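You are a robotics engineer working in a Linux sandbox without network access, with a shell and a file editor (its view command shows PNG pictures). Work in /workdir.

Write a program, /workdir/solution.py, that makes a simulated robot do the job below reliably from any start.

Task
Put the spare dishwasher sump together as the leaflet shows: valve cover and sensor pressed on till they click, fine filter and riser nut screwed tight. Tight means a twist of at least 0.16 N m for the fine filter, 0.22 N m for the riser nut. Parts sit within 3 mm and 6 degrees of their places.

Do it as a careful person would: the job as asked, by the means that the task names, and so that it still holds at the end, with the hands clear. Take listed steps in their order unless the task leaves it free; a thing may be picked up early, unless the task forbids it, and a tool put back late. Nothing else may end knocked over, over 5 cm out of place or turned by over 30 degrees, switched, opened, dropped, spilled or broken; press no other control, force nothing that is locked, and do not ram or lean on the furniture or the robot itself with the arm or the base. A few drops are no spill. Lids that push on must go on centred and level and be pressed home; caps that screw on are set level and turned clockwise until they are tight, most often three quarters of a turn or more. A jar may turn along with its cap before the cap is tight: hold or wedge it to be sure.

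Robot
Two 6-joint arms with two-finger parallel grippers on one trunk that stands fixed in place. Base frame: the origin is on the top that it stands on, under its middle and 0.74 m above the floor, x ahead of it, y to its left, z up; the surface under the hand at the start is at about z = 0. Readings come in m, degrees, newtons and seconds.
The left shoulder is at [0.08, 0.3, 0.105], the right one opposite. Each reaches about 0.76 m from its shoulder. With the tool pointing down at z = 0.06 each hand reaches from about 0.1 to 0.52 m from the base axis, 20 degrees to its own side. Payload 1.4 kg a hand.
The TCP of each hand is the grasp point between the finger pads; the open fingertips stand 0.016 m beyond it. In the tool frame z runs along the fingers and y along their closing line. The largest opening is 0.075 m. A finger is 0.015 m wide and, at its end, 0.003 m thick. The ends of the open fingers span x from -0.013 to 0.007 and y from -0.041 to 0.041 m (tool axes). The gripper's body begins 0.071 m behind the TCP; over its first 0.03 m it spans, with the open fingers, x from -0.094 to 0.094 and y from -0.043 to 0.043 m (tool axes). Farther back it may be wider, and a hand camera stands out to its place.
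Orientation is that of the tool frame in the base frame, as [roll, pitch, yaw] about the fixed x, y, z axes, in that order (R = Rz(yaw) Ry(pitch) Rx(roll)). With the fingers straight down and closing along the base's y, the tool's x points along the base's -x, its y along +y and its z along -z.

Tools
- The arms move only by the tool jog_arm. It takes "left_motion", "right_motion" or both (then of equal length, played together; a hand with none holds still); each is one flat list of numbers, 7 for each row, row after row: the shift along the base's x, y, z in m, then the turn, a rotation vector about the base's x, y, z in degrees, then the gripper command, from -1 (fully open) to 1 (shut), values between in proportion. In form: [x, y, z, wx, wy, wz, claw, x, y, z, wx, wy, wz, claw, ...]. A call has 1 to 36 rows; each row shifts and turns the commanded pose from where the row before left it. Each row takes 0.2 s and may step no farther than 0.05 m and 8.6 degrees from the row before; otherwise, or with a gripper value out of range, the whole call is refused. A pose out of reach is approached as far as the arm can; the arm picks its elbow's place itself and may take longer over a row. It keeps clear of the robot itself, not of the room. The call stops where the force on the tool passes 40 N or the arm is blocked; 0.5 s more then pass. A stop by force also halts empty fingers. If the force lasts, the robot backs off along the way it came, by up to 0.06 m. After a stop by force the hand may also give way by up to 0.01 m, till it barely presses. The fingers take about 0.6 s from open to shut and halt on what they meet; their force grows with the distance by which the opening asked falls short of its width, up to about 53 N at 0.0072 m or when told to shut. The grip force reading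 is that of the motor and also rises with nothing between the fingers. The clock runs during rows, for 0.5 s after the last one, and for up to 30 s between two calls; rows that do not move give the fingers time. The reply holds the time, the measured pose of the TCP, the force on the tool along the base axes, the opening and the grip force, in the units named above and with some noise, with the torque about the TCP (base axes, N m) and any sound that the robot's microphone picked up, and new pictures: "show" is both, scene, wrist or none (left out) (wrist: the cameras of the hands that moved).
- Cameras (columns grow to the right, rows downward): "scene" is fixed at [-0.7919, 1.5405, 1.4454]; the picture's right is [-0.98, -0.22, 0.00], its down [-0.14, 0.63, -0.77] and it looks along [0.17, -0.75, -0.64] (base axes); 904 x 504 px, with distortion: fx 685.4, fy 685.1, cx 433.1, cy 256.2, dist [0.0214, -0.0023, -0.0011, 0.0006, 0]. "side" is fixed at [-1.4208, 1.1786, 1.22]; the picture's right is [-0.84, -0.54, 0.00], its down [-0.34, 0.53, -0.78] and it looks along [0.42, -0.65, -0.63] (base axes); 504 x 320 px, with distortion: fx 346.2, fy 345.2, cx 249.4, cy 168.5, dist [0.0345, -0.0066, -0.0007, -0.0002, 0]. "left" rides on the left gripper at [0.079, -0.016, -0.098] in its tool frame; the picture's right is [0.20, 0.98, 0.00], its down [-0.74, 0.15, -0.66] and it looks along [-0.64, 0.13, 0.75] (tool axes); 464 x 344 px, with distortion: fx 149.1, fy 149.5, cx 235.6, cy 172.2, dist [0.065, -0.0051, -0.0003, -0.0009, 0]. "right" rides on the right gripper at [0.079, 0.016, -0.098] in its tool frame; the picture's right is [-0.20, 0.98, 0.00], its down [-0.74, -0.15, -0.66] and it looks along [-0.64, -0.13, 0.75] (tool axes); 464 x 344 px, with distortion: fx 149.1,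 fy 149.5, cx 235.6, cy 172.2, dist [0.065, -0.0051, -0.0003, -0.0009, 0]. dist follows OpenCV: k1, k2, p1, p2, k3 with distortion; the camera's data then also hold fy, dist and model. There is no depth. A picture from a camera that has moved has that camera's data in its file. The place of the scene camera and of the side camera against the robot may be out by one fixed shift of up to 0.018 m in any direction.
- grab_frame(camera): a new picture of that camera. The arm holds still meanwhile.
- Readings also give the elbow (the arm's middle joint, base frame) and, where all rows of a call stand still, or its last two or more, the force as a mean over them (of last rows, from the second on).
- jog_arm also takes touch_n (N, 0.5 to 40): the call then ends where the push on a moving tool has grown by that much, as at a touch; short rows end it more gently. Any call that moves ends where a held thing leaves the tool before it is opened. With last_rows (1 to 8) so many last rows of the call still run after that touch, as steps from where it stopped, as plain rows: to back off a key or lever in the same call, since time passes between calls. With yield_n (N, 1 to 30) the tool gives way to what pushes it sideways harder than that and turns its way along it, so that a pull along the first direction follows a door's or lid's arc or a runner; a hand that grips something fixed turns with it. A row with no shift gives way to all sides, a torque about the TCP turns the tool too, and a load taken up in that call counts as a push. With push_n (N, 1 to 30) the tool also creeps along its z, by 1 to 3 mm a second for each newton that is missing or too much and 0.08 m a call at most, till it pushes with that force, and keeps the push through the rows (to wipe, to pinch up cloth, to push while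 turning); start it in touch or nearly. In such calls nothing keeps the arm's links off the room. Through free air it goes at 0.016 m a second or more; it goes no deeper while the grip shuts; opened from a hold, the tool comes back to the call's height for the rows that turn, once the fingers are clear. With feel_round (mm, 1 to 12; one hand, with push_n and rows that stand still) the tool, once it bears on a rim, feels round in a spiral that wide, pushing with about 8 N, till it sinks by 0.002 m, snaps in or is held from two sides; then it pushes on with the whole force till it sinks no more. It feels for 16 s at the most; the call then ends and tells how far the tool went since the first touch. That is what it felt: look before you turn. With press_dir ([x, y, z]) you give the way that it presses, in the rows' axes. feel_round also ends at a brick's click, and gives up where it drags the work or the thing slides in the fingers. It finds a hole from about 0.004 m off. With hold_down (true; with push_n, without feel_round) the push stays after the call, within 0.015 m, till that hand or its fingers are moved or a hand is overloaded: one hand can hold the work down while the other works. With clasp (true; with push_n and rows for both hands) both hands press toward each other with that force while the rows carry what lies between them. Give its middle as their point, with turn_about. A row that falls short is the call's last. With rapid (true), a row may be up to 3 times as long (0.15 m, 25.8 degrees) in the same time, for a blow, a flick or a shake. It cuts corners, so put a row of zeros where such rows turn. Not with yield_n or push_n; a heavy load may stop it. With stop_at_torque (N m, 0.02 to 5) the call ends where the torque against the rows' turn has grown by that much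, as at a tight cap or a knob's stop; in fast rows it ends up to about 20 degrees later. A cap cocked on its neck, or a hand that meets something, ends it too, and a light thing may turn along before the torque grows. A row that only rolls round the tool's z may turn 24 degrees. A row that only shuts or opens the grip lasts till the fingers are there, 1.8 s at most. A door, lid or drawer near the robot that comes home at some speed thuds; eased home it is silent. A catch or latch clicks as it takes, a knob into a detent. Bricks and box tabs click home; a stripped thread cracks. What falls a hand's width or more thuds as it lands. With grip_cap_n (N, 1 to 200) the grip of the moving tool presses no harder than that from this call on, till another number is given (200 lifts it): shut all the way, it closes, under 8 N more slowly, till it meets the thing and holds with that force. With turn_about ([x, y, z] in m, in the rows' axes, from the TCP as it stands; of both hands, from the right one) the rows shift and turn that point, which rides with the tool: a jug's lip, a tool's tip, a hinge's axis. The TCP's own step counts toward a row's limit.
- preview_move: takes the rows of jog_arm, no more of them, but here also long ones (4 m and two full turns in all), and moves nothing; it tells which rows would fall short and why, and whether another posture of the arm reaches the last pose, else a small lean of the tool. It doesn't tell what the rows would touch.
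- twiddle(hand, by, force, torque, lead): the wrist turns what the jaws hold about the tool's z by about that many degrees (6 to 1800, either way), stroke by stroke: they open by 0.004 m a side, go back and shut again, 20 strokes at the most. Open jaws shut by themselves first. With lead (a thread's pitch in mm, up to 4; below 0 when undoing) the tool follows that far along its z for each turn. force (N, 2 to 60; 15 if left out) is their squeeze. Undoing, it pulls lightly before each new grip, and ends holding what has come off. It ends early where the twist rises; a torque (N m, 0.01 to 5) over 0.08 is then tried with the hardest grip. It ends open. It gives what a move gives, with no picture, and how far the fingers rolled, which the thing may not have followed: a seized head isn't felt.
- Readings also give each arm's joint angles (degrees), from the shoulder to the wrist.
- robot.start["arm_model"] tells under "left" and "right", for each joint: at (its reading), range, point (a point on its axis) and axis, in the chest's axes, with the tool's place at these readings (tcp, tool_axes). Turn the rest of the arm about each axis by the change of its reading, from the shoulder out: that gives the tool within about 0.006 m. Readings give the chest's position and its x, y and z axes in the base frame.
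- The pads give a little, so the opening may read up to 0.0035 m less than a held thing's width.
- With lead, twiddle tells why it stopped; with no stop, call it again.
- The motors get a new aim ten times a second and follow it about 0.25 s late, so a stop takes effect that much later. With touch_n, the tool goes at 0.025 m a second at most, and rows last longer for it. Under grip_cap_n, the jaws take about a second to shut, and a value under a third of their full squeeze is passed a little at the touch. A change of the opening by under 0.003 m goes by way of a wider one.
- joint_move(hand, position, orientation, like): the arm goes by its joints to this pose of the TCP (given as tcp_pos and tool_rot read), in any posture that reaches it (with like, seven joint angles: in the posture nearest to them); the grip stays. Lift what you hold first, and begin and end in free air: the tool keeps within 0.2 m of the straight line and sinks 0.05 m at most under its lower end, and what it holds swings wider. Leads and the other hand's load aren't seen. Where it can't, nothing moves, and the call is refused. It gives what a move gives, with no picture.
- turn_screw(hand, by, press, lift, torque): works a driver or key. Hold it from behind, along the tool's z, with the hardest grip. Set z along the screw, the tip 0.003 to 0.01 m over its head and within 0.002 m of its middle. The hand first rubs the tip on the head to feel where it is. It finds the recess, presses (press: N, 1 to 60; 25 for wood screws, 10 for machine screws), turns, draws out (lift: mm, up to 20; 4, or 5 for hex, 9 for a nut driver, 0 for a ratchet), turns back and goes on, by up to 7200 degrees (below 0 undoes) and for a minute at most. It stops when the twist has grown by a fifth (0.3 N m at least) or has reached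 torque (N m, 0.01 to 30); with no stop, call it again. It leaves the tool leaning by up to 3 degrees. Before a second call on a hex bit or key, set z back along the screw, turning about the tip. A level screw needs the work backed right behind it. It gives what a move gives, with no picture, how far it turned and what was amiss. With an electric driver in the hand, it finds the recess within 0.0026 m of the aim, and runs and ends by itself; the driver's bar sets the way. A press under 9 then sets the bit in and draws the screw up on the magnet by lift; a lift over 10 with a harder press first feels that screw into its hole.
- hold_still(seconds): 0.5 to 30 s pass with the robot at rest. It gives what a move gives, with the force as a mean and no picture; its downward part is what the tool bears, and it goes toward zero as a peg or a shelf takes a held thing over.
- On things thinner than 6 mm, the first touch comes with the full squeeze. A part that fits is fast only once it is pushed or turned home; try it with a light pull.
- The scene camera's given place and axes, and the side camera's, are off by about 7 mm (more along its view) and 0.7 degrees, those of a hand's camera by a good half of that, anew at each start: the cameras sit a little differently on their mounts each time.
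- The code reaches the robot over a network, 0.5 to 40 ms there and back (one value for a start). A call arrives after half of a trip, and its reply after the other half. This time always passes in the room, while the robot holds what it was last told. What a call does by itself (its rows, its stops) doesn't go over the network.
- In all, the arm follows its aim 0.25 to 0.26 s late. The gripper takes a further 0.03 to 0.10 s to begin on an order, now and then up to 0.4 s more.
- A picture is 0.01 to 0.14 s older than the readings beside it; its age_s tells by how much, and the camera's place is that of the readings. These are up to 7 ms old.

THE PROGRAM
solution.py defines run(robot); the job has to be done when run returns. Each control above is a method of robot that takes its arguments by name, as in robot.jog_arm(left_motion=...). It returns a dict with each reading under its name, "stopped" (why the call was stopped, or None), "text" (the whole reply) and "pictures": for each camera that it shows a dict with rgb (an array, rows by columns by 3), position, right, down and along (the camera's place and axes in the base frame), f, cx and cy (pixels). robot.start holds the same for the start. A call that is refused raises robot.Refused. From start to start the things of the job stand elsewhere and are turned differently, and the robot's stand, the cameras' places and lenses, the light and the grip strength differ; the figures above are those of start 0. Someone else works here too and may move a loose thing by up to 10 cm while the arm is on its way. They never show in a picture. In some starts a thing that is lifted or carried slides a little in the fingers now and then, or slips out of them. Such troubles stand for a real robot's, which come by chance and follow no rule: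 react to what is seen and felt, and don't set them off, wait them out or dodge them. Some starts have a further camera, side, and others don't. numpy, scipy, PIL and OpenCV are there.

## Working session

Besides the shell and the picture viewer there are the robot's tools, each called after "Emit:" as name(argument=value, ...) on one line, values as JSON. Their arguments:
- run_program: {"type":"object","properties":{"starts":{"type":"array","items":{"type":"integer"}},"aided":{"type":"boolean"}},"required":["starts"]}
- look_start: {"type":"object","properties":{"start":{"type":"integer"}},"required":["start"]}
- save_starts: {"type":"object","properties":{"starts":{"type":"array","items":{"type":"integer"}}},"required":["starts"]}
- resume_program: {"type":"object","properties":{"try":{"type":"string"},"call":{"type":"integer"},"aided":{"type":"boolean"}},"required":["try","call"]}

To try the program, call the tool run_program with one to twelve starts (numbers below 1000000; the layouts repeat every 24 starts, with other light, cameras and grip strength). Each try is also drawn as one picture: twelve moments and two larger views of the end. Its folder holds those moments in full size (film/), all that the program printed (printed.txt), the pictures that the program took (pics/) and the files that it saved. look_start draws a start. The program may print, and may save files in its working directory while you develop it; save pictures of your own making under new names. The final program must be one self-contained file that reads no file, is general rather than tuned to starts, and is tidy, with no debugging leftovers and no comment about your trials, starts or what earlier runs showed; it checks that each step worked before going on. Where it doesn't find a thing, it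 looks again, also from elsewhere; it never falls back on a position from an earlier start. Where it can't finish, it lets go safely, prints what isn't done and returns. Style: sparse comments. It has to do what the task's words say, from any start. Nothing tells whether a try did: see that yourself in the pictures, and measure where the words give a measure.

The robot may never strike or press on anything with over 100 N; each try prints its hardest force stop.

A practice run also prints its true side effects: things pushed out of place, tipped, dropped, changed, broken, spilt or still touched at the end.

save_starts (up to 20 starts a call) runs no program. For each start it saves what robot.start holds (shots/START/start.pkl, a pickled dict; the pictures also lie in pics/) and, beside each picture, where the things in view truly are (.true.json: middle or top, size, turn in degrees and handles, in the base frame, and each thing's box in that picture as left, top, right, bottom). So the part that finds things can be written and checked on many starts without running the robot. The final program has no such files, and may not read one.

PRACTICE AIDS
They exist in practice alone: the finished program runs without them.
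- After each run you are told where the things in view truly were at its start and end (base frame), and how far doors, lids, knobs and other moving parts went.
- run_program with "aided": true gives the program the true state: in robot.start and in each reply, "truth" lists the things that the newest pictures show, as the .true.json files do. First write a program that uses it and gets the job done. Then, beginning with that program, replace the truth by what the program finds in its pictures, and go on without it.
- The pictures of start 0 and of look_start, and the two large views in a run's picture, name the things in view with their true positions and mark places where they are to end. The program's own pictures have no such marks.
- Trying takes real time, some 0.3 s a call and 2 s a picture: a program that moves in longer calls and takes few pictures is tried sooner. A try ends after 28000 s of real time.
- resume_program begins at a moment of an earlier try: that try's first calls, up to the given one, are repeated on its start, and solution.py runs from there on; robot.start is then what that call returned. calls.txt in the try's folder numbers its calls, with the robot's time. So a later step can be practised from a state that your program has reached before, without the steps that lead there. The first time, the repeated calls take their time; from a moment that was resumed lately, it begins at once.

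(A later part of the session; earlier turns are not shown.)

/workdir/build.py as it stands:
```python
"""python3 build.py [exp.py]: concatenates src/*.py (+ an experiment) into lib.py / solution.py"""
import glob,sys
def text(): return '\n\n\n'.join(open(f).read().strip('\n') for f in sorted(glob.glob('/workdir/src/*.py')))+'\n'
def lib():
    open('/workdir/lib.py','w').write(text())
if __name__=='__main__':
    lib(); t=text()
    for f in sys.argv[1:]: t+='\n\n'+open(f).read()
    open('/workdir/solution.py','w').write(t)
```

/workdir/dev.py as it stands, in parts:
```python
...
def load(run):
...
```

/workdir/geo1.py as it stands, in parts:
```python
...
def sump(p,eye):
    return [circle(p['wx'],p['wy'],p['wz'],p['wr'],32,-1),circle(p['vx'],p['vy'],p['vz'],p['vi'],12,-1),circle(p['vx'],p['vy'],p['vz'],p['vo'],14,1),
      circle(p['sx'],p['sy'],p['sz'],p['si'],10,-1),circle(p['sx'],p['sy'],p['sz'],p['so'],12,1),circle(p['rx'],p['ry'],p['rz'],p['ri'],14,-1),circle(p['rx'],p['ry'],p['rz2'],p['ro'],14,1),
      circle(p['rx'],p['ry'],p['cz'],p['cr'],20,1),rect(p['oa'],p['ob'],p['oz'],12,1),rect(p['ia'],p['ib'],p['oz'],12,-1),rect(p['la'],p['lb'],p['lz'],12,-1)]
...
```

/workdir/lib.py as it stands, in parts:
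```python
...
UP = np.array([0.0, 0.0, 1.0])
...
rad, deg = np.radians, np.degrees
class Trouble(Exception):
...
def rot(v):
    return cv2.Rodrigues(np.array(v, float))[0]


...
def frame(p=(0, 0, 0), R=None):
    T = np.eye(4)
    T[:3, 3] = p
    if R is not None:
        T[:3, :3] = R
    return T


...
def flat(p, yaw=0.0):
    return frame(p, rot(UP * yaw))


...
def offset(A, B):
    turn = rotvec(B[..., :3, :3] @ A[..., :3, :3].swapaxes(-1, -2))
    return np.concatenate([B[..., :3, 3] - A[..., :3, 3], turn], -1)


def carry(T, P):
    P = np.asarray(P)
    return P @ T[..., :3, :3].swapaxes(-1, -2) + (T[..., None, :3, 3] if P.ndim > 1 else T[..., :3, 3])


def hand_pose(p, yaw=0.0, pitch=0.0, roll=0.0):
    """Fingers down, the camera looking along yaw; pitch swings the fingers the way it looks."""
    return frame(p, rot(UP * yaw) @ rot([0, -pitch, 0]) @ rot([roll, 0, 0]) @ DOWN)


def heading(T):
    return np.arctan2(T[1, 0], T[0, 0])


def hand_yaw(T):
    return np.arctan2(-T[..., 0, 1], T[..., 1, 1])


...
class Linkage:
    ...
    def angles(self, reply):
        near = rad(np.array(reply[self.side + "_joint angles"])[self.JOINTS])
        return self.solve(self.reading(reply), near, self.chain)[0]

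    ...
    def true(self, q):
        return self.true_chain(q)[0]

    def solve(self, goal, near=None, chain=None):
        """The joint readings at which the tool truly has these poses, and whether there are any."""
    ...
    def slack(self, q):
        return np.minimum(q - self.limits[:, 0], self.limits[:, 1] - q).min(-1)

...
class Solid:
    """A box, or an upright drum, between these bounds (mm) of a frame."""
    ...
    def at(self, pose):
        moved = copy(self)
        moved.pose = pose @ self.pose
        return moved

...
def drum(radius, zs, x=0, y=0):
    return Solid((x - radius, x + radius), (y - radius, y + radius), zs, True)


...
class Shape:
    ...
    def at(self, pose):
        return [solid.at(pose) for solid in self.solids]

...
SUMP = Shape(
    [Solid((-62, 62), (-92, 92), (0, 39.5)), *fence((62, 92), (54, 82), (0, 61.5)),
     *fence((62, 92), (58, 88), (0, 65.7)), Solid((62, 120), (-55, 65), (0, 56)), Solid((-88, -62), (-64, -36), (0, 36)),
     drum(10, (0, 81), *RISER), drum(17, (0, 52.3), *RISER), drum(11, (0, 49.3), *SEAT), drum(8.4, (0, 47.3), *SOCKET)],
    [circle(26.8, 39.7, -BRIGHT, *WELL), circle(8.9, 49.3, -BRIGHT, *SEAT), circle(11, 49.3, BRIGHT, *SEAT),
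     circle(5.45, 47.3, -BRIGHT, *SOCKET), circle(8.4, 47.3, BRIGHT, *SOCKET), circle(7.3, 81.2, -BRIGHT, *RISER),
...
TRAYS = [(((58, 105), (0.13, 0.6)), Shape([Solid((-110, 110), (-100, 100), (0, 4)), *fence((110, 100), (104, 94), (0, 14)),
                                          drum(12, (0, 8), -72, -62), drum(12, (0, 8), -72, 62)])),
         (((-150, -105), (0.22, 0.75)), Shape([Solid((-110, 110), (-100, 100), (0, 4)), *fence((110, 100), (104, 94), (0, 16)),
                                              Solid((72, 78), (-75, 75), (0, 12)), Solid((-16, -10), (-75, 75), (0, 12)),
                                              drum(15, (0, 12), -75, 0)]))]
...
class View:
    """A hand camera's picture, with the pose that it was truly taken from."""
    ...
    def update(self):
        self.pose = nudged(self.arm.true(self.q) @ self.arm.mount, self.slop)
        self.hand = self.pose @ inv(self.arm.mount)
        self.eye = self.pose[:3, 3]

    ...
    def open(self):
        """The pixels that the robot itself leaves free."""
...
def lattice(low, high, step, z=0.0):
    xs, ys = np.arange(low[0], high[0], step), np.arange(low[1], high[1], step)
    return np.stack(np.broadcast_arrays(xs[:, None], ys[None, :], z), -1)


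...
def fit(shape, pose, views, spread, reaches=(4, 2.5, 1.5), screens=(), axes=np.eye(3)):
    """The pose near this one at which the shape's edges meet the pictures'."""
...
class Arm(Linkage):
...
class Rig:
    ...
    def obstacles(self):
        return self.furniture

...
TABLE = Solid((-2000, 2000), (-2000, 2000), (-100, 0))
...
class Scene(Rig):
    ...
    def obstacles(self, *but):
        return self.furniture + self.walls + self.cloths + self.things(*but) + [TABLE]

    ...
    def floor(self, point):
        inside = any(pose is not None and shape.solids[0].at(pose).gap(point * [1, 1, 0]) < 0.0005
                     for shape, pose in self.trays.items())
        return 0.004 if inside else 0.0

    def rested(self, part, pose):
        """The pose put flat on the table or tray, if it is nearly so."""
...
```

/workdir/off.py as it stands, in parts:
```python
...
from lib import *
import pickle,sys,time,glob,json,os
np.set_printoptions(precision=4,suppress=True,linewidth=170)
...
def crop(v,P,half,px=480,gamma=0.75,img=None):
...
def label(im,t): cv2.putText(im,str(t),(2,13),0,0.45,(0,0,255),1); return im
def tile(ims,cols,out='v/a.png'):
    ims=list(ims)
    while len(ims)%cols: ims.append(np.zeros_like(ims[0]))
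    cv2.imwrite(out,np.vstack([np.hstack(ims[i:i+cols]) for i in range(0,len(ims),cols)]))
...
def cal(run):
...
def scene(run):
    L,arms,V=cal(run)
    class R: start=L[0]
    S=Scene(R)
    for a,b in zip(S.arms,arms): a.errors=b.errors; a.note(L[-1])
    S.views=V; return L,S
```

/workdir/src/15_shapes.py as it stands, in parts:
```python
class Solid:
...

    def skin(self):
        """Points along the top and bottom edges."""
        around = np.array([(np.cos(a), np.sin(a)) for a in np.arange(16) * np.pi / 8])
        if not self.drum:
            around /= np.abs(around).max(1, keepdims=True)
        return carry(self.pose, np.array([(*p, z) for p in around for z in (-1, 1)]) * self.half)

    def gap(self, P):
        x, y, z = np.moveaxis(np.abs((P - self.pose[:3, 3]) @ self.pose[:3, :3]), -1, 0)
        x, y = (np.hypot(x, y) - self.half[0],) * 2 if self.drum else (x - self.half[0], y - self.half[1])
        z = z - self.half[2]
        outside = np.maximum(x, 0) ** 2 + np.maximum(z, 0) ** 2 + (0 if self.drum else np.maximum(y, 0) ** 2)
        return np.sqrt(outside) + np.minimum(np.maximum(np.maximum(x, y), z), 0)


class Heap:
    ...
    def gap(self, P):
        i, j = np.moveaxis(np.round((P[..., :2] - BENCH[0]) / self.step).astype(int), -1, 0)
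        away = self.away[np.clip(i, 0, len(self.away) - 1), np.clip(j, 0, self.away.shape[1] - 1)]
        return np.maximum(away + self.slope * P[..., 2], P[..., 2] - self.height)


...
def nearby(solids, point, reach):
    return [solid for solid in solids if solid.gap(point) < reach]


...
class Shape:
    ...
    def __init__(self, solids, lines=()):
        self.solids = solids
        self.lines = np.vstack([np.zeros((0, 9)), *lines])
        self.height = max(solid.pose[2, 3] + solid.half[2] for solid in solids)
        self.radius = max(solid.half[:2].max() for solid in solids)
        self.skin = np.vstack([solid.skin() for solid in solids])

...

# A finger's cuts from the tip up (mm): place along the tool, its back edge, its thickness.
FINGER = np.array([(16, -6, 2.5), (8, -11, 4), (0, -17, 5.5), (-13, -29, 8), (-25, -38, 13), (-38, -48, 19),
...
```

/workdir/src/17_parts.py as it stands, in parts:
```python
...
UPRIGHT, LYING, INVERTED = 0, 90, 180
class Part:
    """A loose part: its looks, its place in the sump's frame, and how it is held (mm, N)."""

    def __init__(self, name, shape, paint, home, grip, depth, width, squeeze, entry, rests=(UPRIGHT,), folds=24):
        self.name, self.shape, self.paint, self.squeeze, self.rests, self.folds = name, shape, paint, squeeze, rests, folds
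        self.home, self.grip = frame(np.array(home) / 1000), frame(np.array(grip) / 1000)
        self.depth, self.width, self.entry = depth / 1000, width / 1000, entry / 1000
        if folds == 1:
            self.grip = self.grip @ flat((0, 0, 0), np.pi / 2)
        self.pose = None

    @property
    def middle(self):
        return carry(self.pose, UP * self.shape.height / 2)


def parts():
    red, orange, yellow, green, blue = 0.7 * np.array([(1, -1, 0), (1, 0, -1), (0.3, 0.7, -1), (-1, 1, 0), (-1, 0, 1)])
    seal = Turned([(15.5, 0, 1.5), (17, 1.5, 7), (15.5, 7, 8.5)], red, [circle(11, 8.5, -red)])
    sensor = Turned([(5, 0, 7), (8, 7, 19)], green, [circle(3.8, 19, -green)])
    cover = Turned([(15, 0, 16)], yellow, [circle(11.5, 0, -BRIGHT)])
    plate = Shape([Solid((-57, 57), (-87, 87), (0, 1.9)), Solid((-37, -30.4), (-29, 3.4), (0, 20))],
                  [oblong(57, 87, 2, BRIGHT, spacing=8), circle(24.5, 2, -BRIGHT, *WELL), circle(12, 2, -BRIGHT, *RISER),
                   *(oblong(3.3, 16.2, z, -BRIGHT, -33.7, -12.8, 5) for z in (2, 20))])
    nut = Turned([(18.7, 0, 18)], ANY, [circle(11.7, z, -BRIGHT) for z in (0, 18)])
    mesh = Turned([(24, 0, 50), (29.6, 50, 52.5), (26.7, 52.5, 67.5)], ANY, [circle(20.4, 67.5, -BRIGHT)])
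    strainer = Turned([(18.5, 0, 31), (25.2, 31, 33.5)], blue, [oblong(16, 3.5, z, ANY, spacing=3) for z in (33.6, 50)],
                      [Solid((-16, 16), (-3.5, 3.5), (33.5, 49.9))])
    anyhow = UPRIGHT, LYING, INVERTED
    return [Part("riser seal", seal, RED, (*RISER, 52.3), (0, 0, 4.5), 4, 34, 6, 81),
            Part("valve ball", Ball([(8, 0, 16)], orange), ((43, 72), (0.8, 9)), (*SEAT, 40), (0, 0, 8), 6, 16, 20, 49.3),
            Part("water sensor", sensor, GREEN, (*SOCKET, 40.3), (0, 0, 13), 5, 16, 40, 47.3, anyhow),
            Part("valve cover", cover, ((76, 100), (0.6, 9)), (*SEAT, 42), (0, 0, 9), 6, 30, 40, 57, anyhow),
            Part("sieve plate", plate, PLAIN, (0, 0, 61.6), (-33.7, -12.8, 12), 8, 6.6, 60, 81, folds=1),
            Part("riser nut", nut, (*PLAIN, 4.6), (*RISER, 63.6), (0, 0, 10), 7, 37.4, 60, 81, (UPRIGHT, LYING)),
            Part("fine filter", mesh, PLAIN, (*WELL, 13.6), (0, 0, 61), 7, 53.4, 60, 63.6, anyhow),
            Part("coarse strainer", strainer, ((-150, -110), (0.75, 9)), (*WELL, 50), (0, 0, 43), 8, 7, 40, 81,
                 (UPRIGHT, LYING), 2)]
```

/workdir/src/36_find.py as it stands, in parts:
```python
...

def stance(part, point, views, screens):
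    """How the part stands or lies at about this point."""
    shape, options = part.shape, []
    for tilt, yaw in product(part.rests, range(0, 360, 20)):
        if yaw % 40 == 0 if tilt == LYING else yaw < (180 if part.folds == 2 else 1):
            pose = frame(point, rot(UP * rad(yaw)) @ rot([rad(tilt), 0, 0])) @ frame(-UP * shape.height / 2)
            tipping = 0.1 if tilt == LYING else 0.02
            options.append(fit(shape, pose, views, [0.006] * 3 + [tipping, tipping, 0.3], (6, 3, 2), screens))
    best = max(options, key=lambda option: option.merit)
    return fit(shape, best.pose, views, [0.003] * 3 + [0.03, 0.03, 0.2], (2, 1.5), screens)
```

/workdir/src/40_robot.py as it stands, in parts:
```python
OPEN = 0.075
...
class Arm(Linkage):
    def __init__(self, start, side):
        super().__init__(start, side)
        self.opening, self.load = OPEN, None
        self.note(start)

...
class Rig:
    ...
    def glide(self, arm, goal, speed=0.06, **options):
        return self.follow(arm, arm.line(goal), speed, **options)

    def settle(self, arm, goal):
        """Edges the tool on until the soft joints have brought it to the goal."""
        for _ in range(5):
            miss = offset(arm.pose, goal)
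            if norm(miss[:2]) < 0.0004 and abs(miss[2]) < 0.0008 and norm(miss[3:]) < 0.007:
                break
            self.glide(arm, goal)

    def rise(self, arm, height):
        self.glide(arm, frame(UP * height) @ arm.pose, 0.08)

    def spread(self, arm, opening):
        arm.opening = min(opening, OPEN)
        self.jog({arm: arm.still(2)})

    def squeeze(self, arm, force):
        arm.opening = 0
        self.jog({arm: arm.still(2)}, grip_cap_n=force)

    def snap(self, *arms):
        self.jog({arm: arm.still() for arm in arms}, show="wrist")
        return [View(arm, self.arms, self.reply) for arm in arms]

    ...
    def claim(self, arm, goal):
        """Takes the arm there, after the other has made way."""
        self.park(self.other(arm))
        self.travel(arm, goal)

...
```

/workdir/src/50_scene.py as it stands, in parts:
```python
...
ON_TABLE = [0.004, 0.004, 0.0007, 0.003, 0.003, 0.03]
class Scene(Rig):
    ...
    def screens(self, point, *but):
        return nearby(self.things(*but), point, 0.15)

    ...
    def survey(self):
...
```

```bash
cd /workdir && python3 - <<'E'
s=open('src/36_find.py').read()
a=s.index('def stance')
s=s[:a]+'''def best_fit(shape, poses, *details):
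    return max((fit(shape, pose, *details) for pose in poses), key=lambda found: found.merit)


def stance(part, point, views, screens):
    """How the part stands or lies at about this point."""
    shape = part.shape
    poses = [frame(point, rot(UP * yaw) @ rot([0, rad(tilt), 0])) @ frame(-UP * shape.height / 2)
             for tilt in part.rests for yaw in rad(range(0, 360 if tilt == LYING else 1, 40))]
    pose = best_fit(shape, poses, views, [0.006] * 3 + [0.03, 0.03, 0.3], (6, 3, 2), screens).pose
    if part.folds == 2:
        poses = [pose @ flat((0, 0, 0), spin) for spin in rad(range(0, 180, 6))]
        pose = best_fit(shape, poses, views, [0.0005] * 3 + [0.01] * 3, (1.5,), screens).pose
    return fit(shape, pose, views, [0.003] * 3 + [0.05] * 3, (2, 1.5), screens)
'''
open('src/36_find.py','w').write(s)
s=open('src/17_parts.py').read()
s=s.replace('''        if folds == 1:
            self.grip = self.grip @ flat((0, 0, 0), np.pi / 2)
''','')
s=s.replace('''

def parts():''','''
    def holds(self, tilts):
        """Poses of the gripping hand in the part's frame, tilted from its axis by these angles."""
        holds = []
        for tilt, yaw in product(rad(tilts), rad([90, -90] if self.folds == 1 else [0])):
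            depth = max(0.0025, (self.depth - 0.006 * abs(np.sin(tilt))) / np.cos(tilt)) if abs(tilt) < 0.8 else 0.0035
            holds.append(self.grip @ hand_pose((0, 0, 0), yaw, tilt) @ frame(UP * (depth - TIP)))
        return np.array(holds)

    def spins(self, pose):
        """The poses in which the part looks the same."""
        if self.folds > 2:
            pose = pose @ flat((0, 0, 0), np.arctan2(pose[2, 1], pose[2, 0] + 1e-6))
        return pose @ np.array([flat((0, 0, 0), 2 * np.pi * k / self.folds) for k in range(self.folds)])


def parts():''')
open('src/17_parts.py','w').write(s)
s=open('src/15_shapes.py').read()
s=s.replace("# A finger's cuts","TIP = 0.016\n# A finger's cuts")
open('src/15_shapes.py','w').write(s)
E
cat > src/60_handling.py <<'E'
Way = namedtuple("Way", "cost arm hold hand q")
HOVER, PLAY = 0.032, 0.012


class Handler(Scene):
    """Plans grasps and moves parts about."""

    def ways(self, part, poses, holds, lift=HOVER, extra=0.0):
        """For each arm and hold, the easiest way to have the part in one of these poses."""
        hands = poses[:, None] @ holds
        solids = nearby([s for s in self.obstacles(part) if s not in self.cloths], poses[0, :3, 3], 0.3)
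        ways = []
        for arm in self.arms:
            q, found = arm.solve(hands)
            found &= arm.slack(q) > rad(3)
            cost = np.full(found.shape, np.inf)
            if found.any():
                above, reached = arm.reach(frame(UP * lift) @ hands[found], q[found])
                both, width = np.array([q[found], above]), part.width + PLAY
                gaps, soft = self.gaps(arm, both, solids, width).min(0), self.gaps(arm, q[found], self.cloths, width)
                lean = norm(offset(arm.true(above), hands[found])[:, 3:], axis=1)
                strain = np.exp(-arm.slack(q[found]) / 0.1) + 8 * lean + 2 * (1 + hands[found][:, 2, 2])
                crowding = 0.05 * (np.exp(-gaps / 0.005) + np.exp(-np.maximum(soft, -0.012) / 0.008)).sum(1)
                cost[found] = np.where(reached & (gaps.min(1) > 0.0003) & (lean < 0.25), strain + crowding, np.inf)
            cost += np.reshape(extra, (-1, 1))
            ways += [Way(cost[i, j], arm, holds[j], hands[i, j], q[i, j]) for j, i in enumerate(cost.argmin(0))]
        return ways

    def homeward(self, part):
        """The holds with which the part can be put in its place, and the ways to do so."""
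        holds = part.holds(range(-35, 36, 7) if isinstance(part.shape, Ball) else [0])
        home = self.sump @ part.home
        return holds, self.ways(part, part.spins(home), holds, part.entry + 0.008 - home[2, 3])

    def clearings(self, part):
        """Level spots with room for the part and a hand, the handiest for both arms first."""
        if part is self.plate:
            return [pose[:3, 3] + UP * 0.014 for pose in self.trays.values() if pose is not None][::-1]
        points = lattice((0.12, -0.5), (0.42, 0.5), 0.02, 0.007).reshape(-1, 3)
        floors = [TABLE] + [shape.solids[0] for shape in self.trays]
        others = [s for s in self.obstacles(part) if s is not TABLE and not any(s.same(floor) for floor in floors)]
        room = gap(others, points) - part.shape.radius
        reach = np.max([norm(points - arm.foot, axis=1) for arm in self.arms], 0)
        merit = np.minimum(room, 0.04) - 0.5 * np.maximum(reach - 0.37, 0) - 0.02 * norm(points - part.middle, axis=1)
        spots = []
        for point in points[np.argsort(-merit)[:np.sum(room > 0.015)]]:
            if len(spots) < 6 and gap(others, point) > part.shape.radius + 0.015 and all(norm(point - s) > 0.04 for s in spots):
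                spots.append(point * [1, 1, 0] + UP * self.floor(point))
        return spots

    def plan(self, part):
        """Ways to pick the part and to put it home, or else where it can be taken up better; and which it is."""
        holds, homes = self.homeward(part)
        pick, put = cheapest(self.ways(part, part.spins(part.pose), holds), homes)
        if pick.cost + put.cost < np.inf:
            return pick, put, True
        upright, inverted = part.pose[2, 2] > 0.8, part.pose[2, 2] < -0.8
        tilts = np.arange(-35, 36, 7) if upright else np.outer([-1, 1], np.arange(51, 76, 3) + 90 * inverted).ravel()
        reaching = part.holds(tilts)
        picks = self.ways(part, part.spins(part.pose), reaching)
        options = []
        for spot in self.clearings(part):
            poses, extra = [], []
            for yaw, lean in product(rad(range(0, 360, 15)), [0] if upright else rad(range(-18, 19, 3))):
                pose = frame(spot, rot(UP * yaw) @ rot([0, lean + inverted * np.pi / 2, 0]))
                poses.append(frame(UP * (spot[2] - carry(pose, part.shape.skin)[:, 2].min())) @ pose)
                onward = 0 if part.folds > 2 and extra else self.onward(part, flat(spot, yaw), holds, homes)
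                extra.append((extra[0] if part.folds > 2 and extra else onward) + 20 * abs(lean))
            options.append(cheapest(picks, self.ways(part, np.array(poses), reaching, extra=extra)))
            if sum(pick.cost + put.cost < np.inf for pick, put in options) > 1:
                break
        pick, put = cheapest(*zip(*options)) if options else (pick, put)
        if pick.cost + put.cost == np.inf:
            raise Trouble(f"no hand can move the {part.name} from where it lies")
        return pick, put, False

    def onward(self, part, pose, holds, homes):
        return sum(way.cost for way in cheapest(self.ways(part, part.spins(pose), holds), homes))


def cheapest(picks, puts):
    return min(zip(picks, puts), key=lambda pair: pair[0].cost + pair[1].cost)
E
python3 - <<'E'
s=open('/workdir/src/60_handling.py').read()
a=s.index("        points = lattice((0.12"); b=s.index("    def plan(")
s=s[:a]+'''        points = lattice((0.12, -0.5), (0.42, 0.5), 0.02, 0.007).reshape(-1, 3)
        standing = [solid for solid in self.obstacles(part) if isinstance(solid, Heap) or solid.top > 0.005]
        room = gap(standing, points) - part.shape.radius
        reach = np.max([norm(points - arm.foot, axis=1) for arm in self.arms], 0)
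        merit = np.minimum(room, 0.04) - 0.5 * np.maximum(reach - 0.37, 0) - 0.02 * norm(points - part.middle, axis=1)
        spots = []
        for i in np.argsort(-merit):
            if room[i] > 0.015 and len(spots) < 8 and all(norm(points[i] - spot) > 0.04 for spot in spots):
                spots.append(np.r_[points[i, :2], self.floor(points[i])])
        return spots

'''+s[b:]
s=s.replace('''            poses, extra = [], []
            for yaw, lean in product(rad(range(0, 360, 15)), [0] if upright else rad(range(-18, 19, 3))):
                pose = frame(spot, rot(UP * yaw) @ rot([0, lean + inverted * np.pi / 2, 0]))
                poses.append(frame(UP * (spot[2] - carry(pose, part.shape.skin)[:, 2].min())) @ pose)
                onward = 0 if part.folds > 2 and extra else self.onward(part, flat(spot, yaw), holds, homes)
                extra.append((extra[0] if part.folds > 2 and extra else onward) + 20 * abs(lean))
''','''            poses, extra = [], []
            for yaw in rad(range(0, 360, 15)):
                if yaw == 0 or part.folds <= 2:
                    onward = self.onward(part, flat(spot, yaw), holds, homes)
                for tilt, lean in product([-90, 90] if inverted else [0], [0] if upright else range(-18, 19, 3)):
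                    pose = frame(spot, rot(UP * yaw) @ rot([0, rad(tilt + lean), 0]))
                    poses.append(frame(UP * (spot[2] - carry(pose, part.shape.skin)[:, 2].min())) @ pose)
                    extra.append(onward + 0.3 * abs(lean))
''').replace("np.arange(51, 76, 3)","np.arange(51, 61, 3)")
open('/workdir/src/60_handling.py','w').write(s)
s=open('/workdir/src/15_shapes.py').read()
s=s.replace('''    def skin(self):''','''    @property
    def top(self):
        return self.pose[2, 3] + np.abs(self.pose[2, :3]) @ self.half

    def skin(self):''').replace("max(solid.pose[2, 3] + solid.half[2] for solid in solids)","max(solid.top for solid in solids)")
open('/workdir/src/15_shapes.py','w').write(s)
E
cat > t9.py <<'E'
from off import *
for r in sys.argv[1:]:
    S=pickle.load(open(f'runs/008_start{r}/scene.pkl','rb')); S.__class__=Handler; print(r)
    for p in S.parts:
        for k in range(4):
            t=time.time()
            try: a,b,home=S.plan(p)
            except Trouble as e: print('  ',e); break
            pit=lambda w: round(deg(np.arcsin(-w.hand[2,0]*-1)))
            p.pose=b.hand@inv(b.hold)
            print('  ',p.name[-8:].ljust(8),a.arm.side[0],'%.2f %.2f'%(a.cost,b.cost),'yaw',round(deg(hand_yaw(a.hand))),round(deg(hand_yaw(b.hand))),'pitch',pit(a),pit(b),'home' if home else (p.pose[:3,3],round(deg(np.arccos(p.pose[2,2].clip(-1,1))))),'%.1fs'%(time.time()-t))
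            if home: break
            if abs(p.pose[2,2])>0.5: p.pose=flat(np.r_[p.pose[:2,3],S.floor(p.pose[:3,3])+0.012*(p is S.plate)],heading(p.pose))
            else: p.pose=S.rested(p,frame(np.r_[p.pose[:2,3],0],rot(UP*np.arctan2(p.pose[1,2],p.pose[0,2]))@rot([0,np.pi/2,0])))
        p.pose=S.sump@p.home
E
time python3 t9.py 24 33 38 30
```

```text
24
   ser seal l 0.33 0.29 yaw 50 -131 pitch 0 0 home 0.1s
   lve ball l 0.46 0.57 yaw -50 -26 pitch -7 -7 home 0.3s
   r sensor l 0.17 0.33 yaw -76 19 pitch 0 0 home 0.1s
   ve cover l 0.49 0.33 yaw 47 -11 pitch 0 0 home 0.1s
   ve plate l 0.24 0.30 yaw 71 -75 pitch -8 -7 (array([0.2899, 0.3936, 0.014 ]), 0) 1.4s
   ve plate l 0.04 0.19 yaw 105 -2 pitch 0 0 home 0.0s
   iser nut r 0.39 1.23 yaw 93 45 pitch -7 -7 (array([ 0.12, -0.06,  0.  ]), 0) 0.7s
   iser nut l 0.42 0.44 yaw 15 64 pitch 0 0 home 0.1s
   e filter r 0.02 0.41 yaw 108 45 pitch 0 0 (array([ 0.12, -0.06,  0.  ]), 0) 0.5s
   e filter l 0.03 0.36 yaw 15 64 pitch 0 0 home 0.1s
   strainer r 0.02 0.44 yaw -40 90 pitch 0 0 (array([ 0.12, -0.02,  0.  ]), 0) 1.6s
   strainer l 0.02 0.40 yaw -90 -2 pitch 0 0 home 0.0s
33
   ser seal l 0.21 0.28 yaw 18 -124 pitch 0 0 home 0.1s
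   lve ball l 0.44 0.58 yaw -61 -4 pitch -14 -14 home 0.5s
   no hand can move the water sensor from where it lies
   ve cover l 0.45 0.32 yaw 48 -19 pitch 0 0 home 0.1s
   ve plate l 0.04 0.19 yaw 50 0 pitch -1 0 home 0.0s
   iser nut l 0.43 0.44 yaw 18 71 pitch 0 0 home 0.1s
   e filter r 0.02 0.39 yaw 105 30 pitch 0 0 (array([ 0.14, -0.06,  0.  ]), 0) 0.7s
   e filter l 0.03 0.35 yaw 15 86 pitch 0 0 home 0.1s
   strainer l 0.68 0.40 yaw -165 0 pitch 0 0 home 0.1s
38
   ser seal l 0.21 0.28 yaw -16 -133 pitch 0 0 home 0.1s
   lve ball r 0.69 0.67 yaw 0 32 pitch -21 -21 home 0.5s
   no hand can move the water sensor from where it lies
   ve cover r 0.39 1.13 yaw -39 75 pitch -14 -14 (array([0.16, 0.06, 0.  ]), 0) 0.7s
   ve cover l 0.43 0.32 yaw -135 -13 pitch 0 0 home 0.1s
   ve plate l 0.18 0.18 yaw -60 -5 pitch 1 0 home 0.0s
   iser nut r 0.60 1.25 yaw 115 -45 pitch 7 7 (array([ 0.3  , -0.04 ,  0.004]), 0) 1.0s
   iser nut l 0.42 0.44 yaw -150 62 pitch 0 0 home 0.1s
   e filter l 0.06 0.35 yaw 26 62 pitch 0 0 home 0.1s
   strainer l 0.04 0.39 yaw -91 -5 pitch 0 0 home 0.0s
30
   ser seal r 0.20 0.28 yaw -24 114 pitch 0 0 home 0.1s
   lve ball r 0.44 0.58 yaw -94 -6 pitch -14 -14 home 0.3s
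   r sensor r 0.16 0.34 yaw -124 24 pitch 0 0 home 0.1s
   ve cover r 1.15 0.33 yaw 69 -6 pitch 0 0 home 0.1s
   ve plate r 0.27 0.20 yaw 153 2 pitch 7 0 home 0.0s
   iser nut r 0.42 0.45 yaw -114 -66 pitch 0 0 home 0.1s
   e filter r 0.03 0.37 yaw 87 99 pitch 0 0 home 0.1s
   strainer r 0.08 0.44 yaw 27 2 pitch 0 0 home 0.0s
real	0m41.455s
user	0m40.029s
sys	0m0.682s
```

```bash
cd /workdir && cat >> off.py <<'E'
def stored(n):
    S=pickle.load(open(f'runs/008_start{n}/scene.pkl','rb')); S.__class__=Handler; P=parts()
    for a,b in zip(P,S.parts): a.pose=b.pose
    S.parts=P; S.plate=P[4]; return S
E
sed -i "s/S=pickle.load(open(f'runs\/008_start{r}\/scene.pkl','rb')); S.__class__=Handler/S=stored(r)/" t9.py
cat > t10.py <<'E'
from off import *
S=stored(38); p=S.parts[2]; print(deg(S.arms[0].limits).round())
for pos in ((0.3,-0.05,0.004),(0.44,-0.02,0.0),(0.16,0.0,0)):
  for arm in S.arms:
    print(pos,arm.side)
    for pitch in (-45,-39,-36,-33,-30,-25,25,30,33,36,39,45):
        yaws=np.arange(-180,180,15); H=np.array([hand_pose(np.array(pos)+0.008*UP,rad(y),rad(pitch))@frame(UP*(0.0035-TIP)) for y in yaws])
        q,f=arm.solve(H); f&=arm.slack(q)>rad(3); g=S.gaps(arm,q,[Solid((-2000,2000),(-2000,2000),(-100,1000*pos[2]))],0.028)
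        print('  %3d'%pitch,''.join('#' if a and b>0.0003 else 'c' if a else '.' for a,b in zip(f,g.min(1))),(1000*g.min(1)[f][:1]).round(1),g.argmin(1)[f][:1])
E
python3 t10.py
```

```text
[[-148.  173.]
 [ -88.  118.]
 [   2.  175.]
 [ -88.   88.]
 [   2.  178.]
 [-118.  118.]]
(0.3, -0.05, 0.004) left
  -45 ccc...........ccc....... [-5.8] [115]
  -39 ###...........###....... [1.5] [22]
  -36 ###...........###....... [1.6] [15]
  -33 ####..........###....... [1.8] [15]
  -30 ####..........###....... [2.] [21]
  -25 ####..........###....... [2.3] [15]
   25 ..##############........ [2.3] [20]
   30 ..##############........ [2.] [20]
   33 ..##############........ [1.8] [19]
   36 ..##############........ [1.6] [19]
   39 ..#############......... [1.5] [25]
   45 ..ccccccccccccc......... [-0.7] [13]
(0.3, -0.05, 0.004) right
  -45 .......ccc...........ccc [-5.8] [116]
  -39 .......####.........#### [1.5] [15]
  -36 .......####.........#### [1.6] [15]
  -33 .......####.........#### [1.8] [22]
  -30 .......####.........#### [2.] [22]
  -25 .......#####.......##### [2.3] [22]
   25 ........###############. [2.3] [26]
   30 .........#############.. [2.] [20]
   33 .........#############.. [1.8] [26]
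   36 .........#############.. [1.6] [26]
   39 .........#############.. [1.5] [26]
   45 .........ccccccccccccc.. [-1.3] [13]
(0.44, -0.02, 0.0) left
  -45 .cc.............cc...... [-5.8] [115]
  -39 .###............##...... [1.5] [15]
  -36 .###............##...... [1.6] [15]
  -33 .###............##...... [1.8] [21]
  -30 .###............##...... [2.] [15]
  -25 .###............##...... [2.3] [15]
   25 ....############........ [2.3] [19]
   30 ....############........ [2.] [19]
   33 ....############........ [1.8] [19]
   36 ....############........ [1.6] [19]
   39 ....############........ [1.5] [19]
   45 ....cccccccccccc........ [-0.7] [13]
(0.44, -0.02, 0.0) right
  -45 ......ccc............cc. [-5.8] [115]
  -39 ......###............##. [1.5] [15]
  -36 ......###............##. [1.6] [21]
  -33 ......###............##. [1.8] [21]
  -30 ......###............##. [2.] [15]
  -25 ......###............##. [2.3] [15]
   25 .........############... [2.3] [19]
   30 .........############... [2.] [19]
   33 .........############... [1.8] [19]
   36 .........############... [1.6] [19]
   39 .........############... [1.5] [19]
   45 .........cccccccccccc... [-1.3] [13]
(0.16, 0.0, 0) left
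  -45 ccc.........ccccc......c [-5.8] [124]
  -39 ####........#####......# [1.5] [22]
  -36 ####.......######......# [1.6] [22]
  -33 ####.......######......# [1.8] [22]
  -30 #####......######......# [2.] [22]
  -25 ######...########......# [2.3] [22]
   25 .##############......... [2.3] [26]
   30 .##############......... [2.] [26]
   33 .#############.......... [1.8] [26]
   36 .#############.......... [1.6] [26]
   39 .#############.......... [1.5] [26]
   45 ..cccccccccccc.......... [-0.7] [13]
(0.16, 0.0, 0) right
  -45 cc......cccc..........cc [-5.8] [116]
  -39 ##......#####.........## [1.5] [16]
  -36 ##......#####........### [1.6] [16]
  -33 ##......#####........### [1.8] [16]
  -30 ##......######.......### [2.] [16]
  -25 ##......#######.....#### [2.3] [16]
   25 ..........############## [2.3] [26]
   30 ..........############## [2.] [26]
   33 ..........############## [1.8] [26]
   36 ...........############# [1.6] [26]
   39 ...........############# [1.5] [26]
   45 ...........cccccccccccc. [-1.3] [13]
```

```bash
cd /workdir && python3 - <<'E'
s=open('src/17_parts.py').read()
s=s.replace('''            depth = max(0.0025, (self.depth - 0.006 * abs(np.sin(tilt))) / np.cos(tilt)) if abs(tilt) < 0.8 else 0.0035
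''','''            depth = np.interp(abs(tilt), rad([0, 35, 60, 90, 130]), [self.depth, self.depth - 0.003, 0.003, 0.005, 0.0008])
''')
open('src/17_parts.py','w').write(s)
s=open('src/60_handling.py').read()
a=s.index("    def plan(")
s=s[:a]+'''    def stopover(self, part, rest, tilts, onward):
        """Ways to pick the part and to set it down, resting thus, where the onward step is easy."""
        holds, options = part.holds(tilts), []
        picks = self.ways(part, part.spins(part.pose), holds)
        leans = range(-18, 19, 3) if abs(part.tilt - rest) > 40 else [0]
        for spot in self.clearings(part) if min(pick.cost for pick in picks) < np.inf else []:
            poses, extra = [], []
            for yaw, tilt in product(rad(range(0, 360, 15)), {rest, -rest}):
                if yaw == 0 or part.folds <= 2 or rest == LYING:
                    cost = onward(part.laid(spot, yaw, tilt))
                poses += [part.laid(spot, yaw, tilt + lean) for lean in leans]
                extra += [cost + 0.3 * abs(lean) for lean in leans]
            pair = cheapest(picks, self.ways(part, np.array(poses), holds, extra=extra))
            options += [pair] * bool(price(pair) < np.inf)
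            if len(options) > 2:
                break
        return min(options, key=price, default=None)

    def plan(self, part):
        """Ways to pick the part and to put it down, and whether that is at its place or a stopover."""
        holds, homes = self.homeward(part)

        def direct(pose):
            return cheapest(self.ways(part, part.spins(pose), holds), homes)

        def righting(pose):
            return min(way.cost for way in self.ways(part, part.spins(pose), part.holds(RIGHTING)))

        if part.tilt < 40:
            if price(direct(part.pose)) < np.inf:
                return *direct(part.pose), True
            pair = self.stopover(part, UPRIGHT, range(-35, 36, 7), lambda pose: price(direct(pose)))
        elif part.tilt < 140:
            pair = (self.stopover(part, UPRIGHT, RIGHTING, lambda pose: price(direct(pose)))
                    or self.stopover(part, LYING, [-110, -90, -70, 70, 90, 110], righting))
        else:
            pair = self.stopover(part, LYING, RIGHTING + 90 * np.sign(RIGHTING), righting)
        if pair is None:
            raise Trouble(f"no hand can move the {part.name} from where it lies")
        return *pair, False


def price(pair):
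    return pair[0].cost + pair[1].cost


def cheapest(picks, puts):
    return min(zip(picks, puts), key=price)
'''
s=s.replace("HOVER, PLAY = 0.032, 0.012","HOVER, PLAY = 0.032, 0.012\nRIGHTING = np.array([-57, -54, -51, 51, 54, 57])")
open('src/60_handling.py','w').write(s)
s=open('src/17_parts.py').read()
s=s.replace('''    def holds(self''','''    @property
    def tilt(self):
        return deg(np.arccos(np.clip(self.pose[2, 2], -1, 1)))

    def laid(self, spot, yaw, tilt):
        """The pose in which the part, so tilted, touches the level of this spot."""
        pose = frame(spot, rot(UP * yaw) @ rot([0, rad(tilt), 0]))
        return frame(UP * (spot[2] - carry(pose, self.shape.skin)[:, 2].min())) @ pose

    def holds(self''')
open('src/17_parts.py','w').write(s)
E
sed -i 's/for p in S.parts:/for p in [S.parts[2],S.parts[4]]:/' t9.py; time python3 t9.py 24 33 38 30 41 26
```

```text
24
   r sensor l 0.17 0.33 yaw -76 19 pitch 0 0 home 0.1s
   ve plate l 0.29 0.10 yaw 161 -92 pitch 1 0 home 0.1s
33
   r sensor l 1.13 4.13 yaw 43 -60 pitch 36 -45 (array([ 0.16  , -0.04  ,  0.0109]), 99) 13.9s
   r sensor r 0.74 4.21 yaw 120 -15 pitch -39 42 (array([0.16  , 0.    , 0.0008]), 9) 3.0s
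   r sensor l 0.15 0.33 yaw -120 26 pitch 0 0 home 0.1s
   ve plate l 0.04 0.09 yaw -40 -90 pitch -1 0 home 0.1s
38
   no hand can move the water sensor from where it lies
   ve plate l 0.27 0.38 yaw 29 85 pitch 3 0 home 0.1s
30
   r sensor r 0.16 0.34 yaw -124 24 pitch 0 0 home 0.1s
   ve plate r 0.41 0.13 yaw 62 -88 pitch -3 0 home 0.1s
41
   r sensor r 0.15 0.33 yaw -112 16 pitch 0 0 home 0.1s
   ve plate l 0.13 0.43 yaw -127 -15 pitch -2 0 (array([0.291 , 0.1068, 0.014 ]), 0) 1.7s
   ve plate r 0.19 0.10 yaw 165 90 pitch 0 0 home 0.1s
26
   r sensor l 0.16 0.32 yaw -56 13 pitch 0 0 home 0.1s
   ve plate l 0.18 0.19 yaw 34 -60 pitch -5 -7 (array([0.267, 0.396, 0.014]), 0) 1.7s
   ve plate l 0.03 0.08 yaw 120 -95 pitch 0 0 home 0.1s
real	0m21.700s
user	0m21.551s
sys	0m0.258s
```

```bash
cd /workdir && python3 - <<'E'
s=open('src/60_handling.py').read()
s=s.replace("[-110, -90, -70, 70, 90, 110]","np.r_[-126:-53:12, 54:127:12]")
s=s.replace('''

def price(pair):''','''
    def pick(self, part, way):
        arm = way.arm
        arm.opening = min(OPEN, part.width + PLAY)
        self.claim(arm, arm.reach(frame(UP * HOVER) @ way.hand, way.q)[0])
        seen = fit(part.shape, part.pose, self.snap(arm), [0.004, 0.004, 0.0003, 0.002, 0.002, 0.03],
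                   (6, 3, 1.5), self.screens(part.middle, part))
        note('hover', part.name, round(seen.share, 2), 1000 * offset(part.pose, seen.pose))
        if seen.share < 0.35:
            part.pose = None
            raise Trouble(f"the {part.name} is not where it was")
        hand = seen.pose @ inv(part.pose) @ way.hand
        part.pose = seen.pose
        self.glide(arm, frame(UP * 0.014) @ hand)
        self.settle(arm, frame(UP * 0.014) @ hand)
        stop = self.glide(arm, hand, touch_n=4)
        note('down', stop, 1000 * offset(arm.pose, hand))
        self.settle(arm, hand)
        self.squeeze(arm, part.squeeze)
        note('grip', arm.width, self.reply[arm.side + '_grip_force'], 1000 * offset(arm.pose, hand))
        held = inv(arm.pose) @ part.pose
        held[1, 3] -= (held @ part.grip)[1, 3]
        self.take(arm, part, held)
        self.rise(arm, HOVER)

    def take(self, arm, part, held):
        part.pose, arm.held = None, held
        arm.load = np.c_[carry(held, part.shape.skin), 0 * part.shape.skin[:, 0]]

    def inspect(self, arm, part, views):
        seen = fit(part.shape, arm.pose @ arm.held, views, [0.001, 0.0007, 0.001, 0.01, 0.05, 0.005], (4, 2, 1.5),
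                   axes=arm.pose[:3, :3])
        note('inhand', round(seen.share, 2), 1000 * offset(arm.held, inv(arm.pose) @ seen.pose), arm.width)
        self.take(arm, part, inv(arm.pose) @ seen.pose)

    def release(self, arm, part):
        part.pose, arm.held, arm.load = arm.pose @ arm.held, None, None
        self.spread(arm, arm.width + 0.009)


def price(pair):''')
open('src/60_handling.py','w').write(s)
s=open('src/40_robot.py').read()
s=s.replace("self.opening, self.load = OPEN, None","self.opening, self.held, self.load = OPEN, None, None")
open('src/40_robot.py','w').write(s)
s=open('off.py').read()
s=s.replace("import pickle,sys","import lib as _lib; _lib.note=lambda *a: None\nimport pickle,sys")
open('off.py','w').write(s)
E
sed -i 's/for p in \[S.parts\[2\],S.parts\[4\]\]:/for p in [S.parts[2]]:/' t9.py; time python3 t9.py 38
cat > exp_common.py <<'E'
import pickle,io,os,traceback,time
np.set_printoptions(precision=1,suppress=True,linewidth=170)
SPY=[None]
def note(*a):
    s=SPY[0]; line=' '.join([str(s.base+len(s.log)-1)]+[('%.4g'%x if isinstance(x,float) else str(x)) for x in a]); s.notes.append(line)
class Spy:
    """records every call and reply"""
    def __init__(s,robot): s._r=robot; s.start=robot.start; s.Refused=robot.Refused; s.log=[robot.start]; s.calls=[None]; s.notes=[]; s.base=0; SPY[0]=s
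    def __getattr__(s,name):
        def call(**k):
            r=getattr(s._r,name)(**k); s.log.append(r); s.calls.append((name,k)); return r
        return call
    def save(s):
        pickle.dump(s.log,open('log.pkl','wb')); pickle.dump(s.calls,open('calls.pkl','wb')); open('notes.txt','w').write('\n'.join(s.notes)+'\n')
class Keep(pickle.Pickler):
    def persistent_id(s,o):
        if isinstance(o,Spy): return 'spy'
        if isinstance(o,type) and globals().get(o.__name__) is o and o.__module__==Solid.__module__: return o.__name__
        for i,(p,t) in enumerate(TRAYS):
            if o is t: return 'tray%d'%i
class Back(pickle.Unpickler):
    def persistent_load(s,k): return SPY[0] if k=='spy' else TRAYS[int(k[4])][1] if k[:4]=='tray' else globals()[k]
def keep(S):
    d=dict(S.__dict__); d['views']=[]; d['reply']=None; n=SPY[0].base+len(SPY[0].log)-1
    d['arms']=[a.__dict__ for a in S.arms]; d['parts']=[{k:v for k,v in p.__dict__.items() if k in ('pose','done')} for p in S.parts]; d.pop('plate')
    for k in ('walls','cloths'): d[k]=[h.__dict__ for h in d[k]]
    d['trays']=list(S.trays.values()); d.pop('furniture'); d.pop('robot')
    pickle.dump(d,open('state_%d.pkl'%n,'wb')); note('KEEP')
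def back(cls,robot,path):
    d=pickle.load(open(path,'rb')); S=cls.__new__(cls); S.__dict__.update(d); S.robot=robot
    def make(c,x): o=c.__new__(c); o.__dict__.update(x); return o
    S.arms=[make(Arm,x) for x in d['arms']]; S.parts=parts(); S.plate=S.parts[4]
    for p,x in zip(S.parts,d['parts']): p.__dict__.update(x)
    S.walls,S.cloths=[[make(Heap,x) for x in d[k]] for k in ('walls','cloths')]; S.trays={t:T for (p,t),T in zip(TRAYS,d['trays'])}
    S.furniture=[drum(45,(0,900))]+[Solid((20,100),(-105,105),(0,8)).at(frame(a.foot*[0,1,0])) for a in S.arms]
    if robot is not None:
        robot.base=int(path.split('_')[-1][:-4]); S.reply=robot.start
        for a in S.arms: a.note(robot.start)
    return S
def sound(S): return [l for l in S.reply['text'].split('\n') if 'sound' in l.lower() or 'click' in l.lower()]
E
python3 - <<'E'
s=open('/workdir/exp_common.py').read()
a=s.index('class Keep'); b=s.index('def keep')
open('/workdir/exp_common.py','w').write(s[:a]+s[b:])
E
cat > exp3.py <<'E'
def over(S,part,put):
    arm=put.arm; home=put.hand@inv(put.hold); lift=part.entry+0.008-home[2,3]
    S.claim(arm,arm.reach(frame(UP*lift)@home@inv(arm.held),put.q)[0]); V=S.snap(arm)
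    S.inspect(arm,part,V); f=fit(SUMP,S.sump,V,ON_TABLE,(4,2,1.5),part.shape.at(arm.pose@arm.held)+[s for p in S.parts if p.pose is not None for s in p.shape.at(p.pose)])
    note('sump',round(f.share,2),1000*offset(S.sump,f.pose))
    home=f.pose@inv(S.sump)@home; return home
def insert(S,part,put):
    arm=put.arm; home=over(S,part,put); hand=home@inv(arm.held); near=frame(UP*(part.entry+0.002-home[2,3]))@hand
    S.glide(arm,near); S.settle(arm,near); note('near',1000*offset(near,arm.pose)); S.snap(arm)
    stop=S.glide(arm,frame(-UP*0.004)@hand,touch_n=3); note('in',stop,1000*offset(hand,arm.pose),arm.force,sound(S)); S.snap(arm)
    return hand
def run(robot):
    robot=Spy(robot); S=Handler(robot)
    try:
        note(os.getcwd(),os.path.exists('/workdir/runs/008_start24/cal.pkl'))
        S.survey(); keep(S)
        for part in S.parts[:2]:
            pick,put,final=S.plan(part); S.pick(part,pick); S.inspect(pick.arm,part,S.snap(pick.arm)); keep(S)
            insert(S,part,put); S.release(put.arm,part); S.rise(put.arm,0.04); S.snap(put.arm); keep(S)
    except Exception: print(traceback.format_exc())
    finally: robot.save()
E
python3 build.py exp_common.py exp3.py
```

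```text
38
   r sensor l 0.58 1.24 yaw -1 -45 pitch -34 -36 (array([0.16 , 0.06 , 0.008]), 90) 11.2s
   r sensor r 1.03 3.92 yaw -45 135 pitch 36 -45 (array([0.16  , 0.06  , 0.0008]), 9) 3.0s
   r sensor l 0.16 0.33 yaw -45 17 pitch 0 0 home 0.1s
real	0m14.791s
user	0m14.656s
sys	0m0.308s
```

Emit:
run_program(starts=[24], aided=true)

```text
start 24: the program ran to its end; ended at 185 s after 96 calls; force stops 0; side effects: none; picture: runs/009_start24/film.png
truly, at the start (base frame, m): spare sump unit middle [0.319, 0.159, 0.041], turned -91.0 degrees; riser seal middle [0.207, 0.387, 0.016], turned -81.0 degrees; sieve plate middle [0.227, 0.458, 0.025], turned 161.0 degrees; coarse strainer middle [0.376, -0.162, 0.029], turned 140.0 degrees; valve cover middle [0.31, -0.104, 0.012], turned 136.0 degrees; water sensor middle [0.107, -0.017, 0.01], turned -61.0 degrees; fine filter middle [0.303, -0.259, 0.034], turned -104.0 degrees; riser nut middle [0.281, -0.165, 0.013], turned 38.0 degrees; red tea towel middle [0.35, -0.327, 0.02], its own corners [[0.226, -0.326, 0.001], [0.316, -0.373, 0.001], [0.474, -0.258, 0.001], [0.396, -0.364, 0.02]], 19% lying open; blue parts tray middle [0.284, 0.399, 0.008], turned -81.0 degrees; beige parts tray middle [0.309, -0.091, 0.007], turned -88.0 degrees; sump leaflet middle [0.61, 0.17, 0.133], turned -91.0 degrees; linen box middle [0.311, 0.156, -0.137], turned 0.0 degrees; green glass cloth middle [0.303, 0.647, 0.022], its own corners [[0.358, 0.699, 0.007], [0.318, 0.6, 0.001], [0.367, 0.617, 0.032], [0.238, 0.773, 0.001]], 25% lying open; new impeller middle [0.361, 0.316, -0.3], turned -90.0 degrees; axle cap middle [0.351, -0.222, -0.301], turned -90.0 degrees
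truly, at the end (base frame, m): spare sump unit middle [0.319, 0.159, 0.041], turned -91.0 degrees; valve ball middle [0.273, 0.148, 0.048], turned 170.0 degrees; riser seal middle [0.305, 0.15, 0.044], turned -107.0 degrees; sieve plate middle [0.23, 0.458, 0.025], turned 161.0 degrees; coarse strainer middle [0.376, -0.162, 0.029], turned 140.0 degrees; valve cover middle [0.31, -0.104, 0.012], turned 136.0 degrees; water sensor middle [0.107, -0.017, 0.01], turned -61.0 degrees; fine filter middle [0.303, -0.259, 0.034], turned -104.0 degrees; riser nut middle [0.281, -0.165, 0.013], turned 38.0 degrees; red tea towel middle [0.35, -0.327, 0.02], its own corners [[0.226, -0.326, 0.001], [0.316, -0.373, 0.001], [0.474, -0.258, 0.001], [0.396, -0.364, 0.02]], 19% lying open; blue parts tray middle [0.286, 0.398, 0.008], turned -81.0 degrees; beige parts tray middle [0.309, -0.091, 0.007], turned -88.0 degrees; linen box middle [0.311, 0.156, -0.137], turned 0.0 degrees; sump leaflet middle [0.61, 0.17, 0.133], turned -91.0 degrees; drain pump motor middle [0.361, 0.156, -0.271], turned -90.0 degrees; spare spray arm middle [0.181, 0.156, -0.286], turned -90.0 degrees
```

```bash
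cd /workdir; cat runs/009_start24/notes.txt; ls runs/009_start24; cat >> off.py <<'E'
def film(run,calls,point,half=0.04,px=260,cols=6,state=None):
    """crops of the hand pictures of these calls round a point (sump frame mm, or 'tcp')"""
    L=pickle.load(open(f'runs/{run}/log.pkl','rb')); st=state or sorted(glob.glob(f'runs/{run}/state_*.pkl'))[0]; d=pickle.load(open(st,'rb')); arms=[]
    for x in d['arms']: a=Arm.__new__(Arm); a.__dict__.update(x); arms.append(a)
    base=int(open(f'runs/{run}/notes.txt').read().split()[0]) if state else 0; ims=[]; V=[]
    for i,r in enumerate(L):
        if i+base in calls:
            for a in arms:
                if a.side in r.get('pictures',{}):
                    v=View(a,arms,r); v.i=i+base; V.append(v); P=carry(v.hand,[0,0,0.01]) if point=='tcp' else carry(d['sump'],np.array(point)/1000); ims.append(label(crop(v,P,half,px)[0],i+base))
    if ims: tile(ims,min(cols,len(ims)))
    return L,V,d
E
python3 -c "
from off import *
film('009_start24',range(50,100),'tcp',0.05)"
```

```text
0 /workdir/runs/009_start24 True
48 KEEP
50 hover riser seal 0.8 [ 0.3 -0.1 -0.1 -0.   0.   0. ]
54 down None [ 0.2  0.1 -0.6 -0.8  2.   2.3]
55 grip 0.0298 7.5 [ 0.4  0.5  0.4  4.6 -5.6  4.1]
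57 inhand 0.64 [  0.1   0.3   0.4   1.1 -34.1   0. ] 0.0298
57 KEEP
59 inhand 0.11 [ 0.3  0.1  0.3  0.2 -5.2  0. ] 0.0192
59 sump 0.98 [ 0.2 -0.7 -0.3  0.1 -0.1 -4.1]
65 near [ 0.1  1.   1.4  1.3 -2.2  4.8]
67 in stopped in row 2 (left hand): the force on the tool changed by as much as was asked; the commanded pose now lies on the row's line, as far along as the tool got [-2.   1.4 35.5  2.9  3.8  1.7] [-0.6  0.  -0.7] []
71 KEEP
73 hover valve ball 1 [-0.1 -0.2 -0.   0.  -0.  -0. ]
80 down None [ 0.6  0.5 -2.7  7.1  2.2 -2.5]
82 grip 0.0146 15.6 [-0.3 -0.9  1.5 -0.9 -0.2  0.8]
84 inhand 0.62 [-0.7  0.2 -0.5  0.3  9.3 -0. ] 0.0146
84 KEEP
86 inhand 0.89 [ 0.1  0.1  0.1  0.2 -0.2 -0. ] 0.0146
86 sump 0.95 [ 0.2  0.2 -0.1 -3.   0.9  2.4]
90 near [ 0.2 -0.1  0.2  2.9 -3.3 -0.9]
92 in stopped in row 2 (left hand): the force on the tool changed by as much as was asked; the commanded pose now lies on the row's line, as far along as the tool got [ 0.1 -0.4  9.4  1.  -4.6 -0.5] [ 0.6  0.1 -1.2] []
96 KEEP
calls.pkl
calls.txt
film
film.png
log.pkl
notes.txt
pics
printed.txt
solution.py
state_48.pkl
state_57.pkl
state_71.pkl
state_84.pkl
state_96.pkl
```

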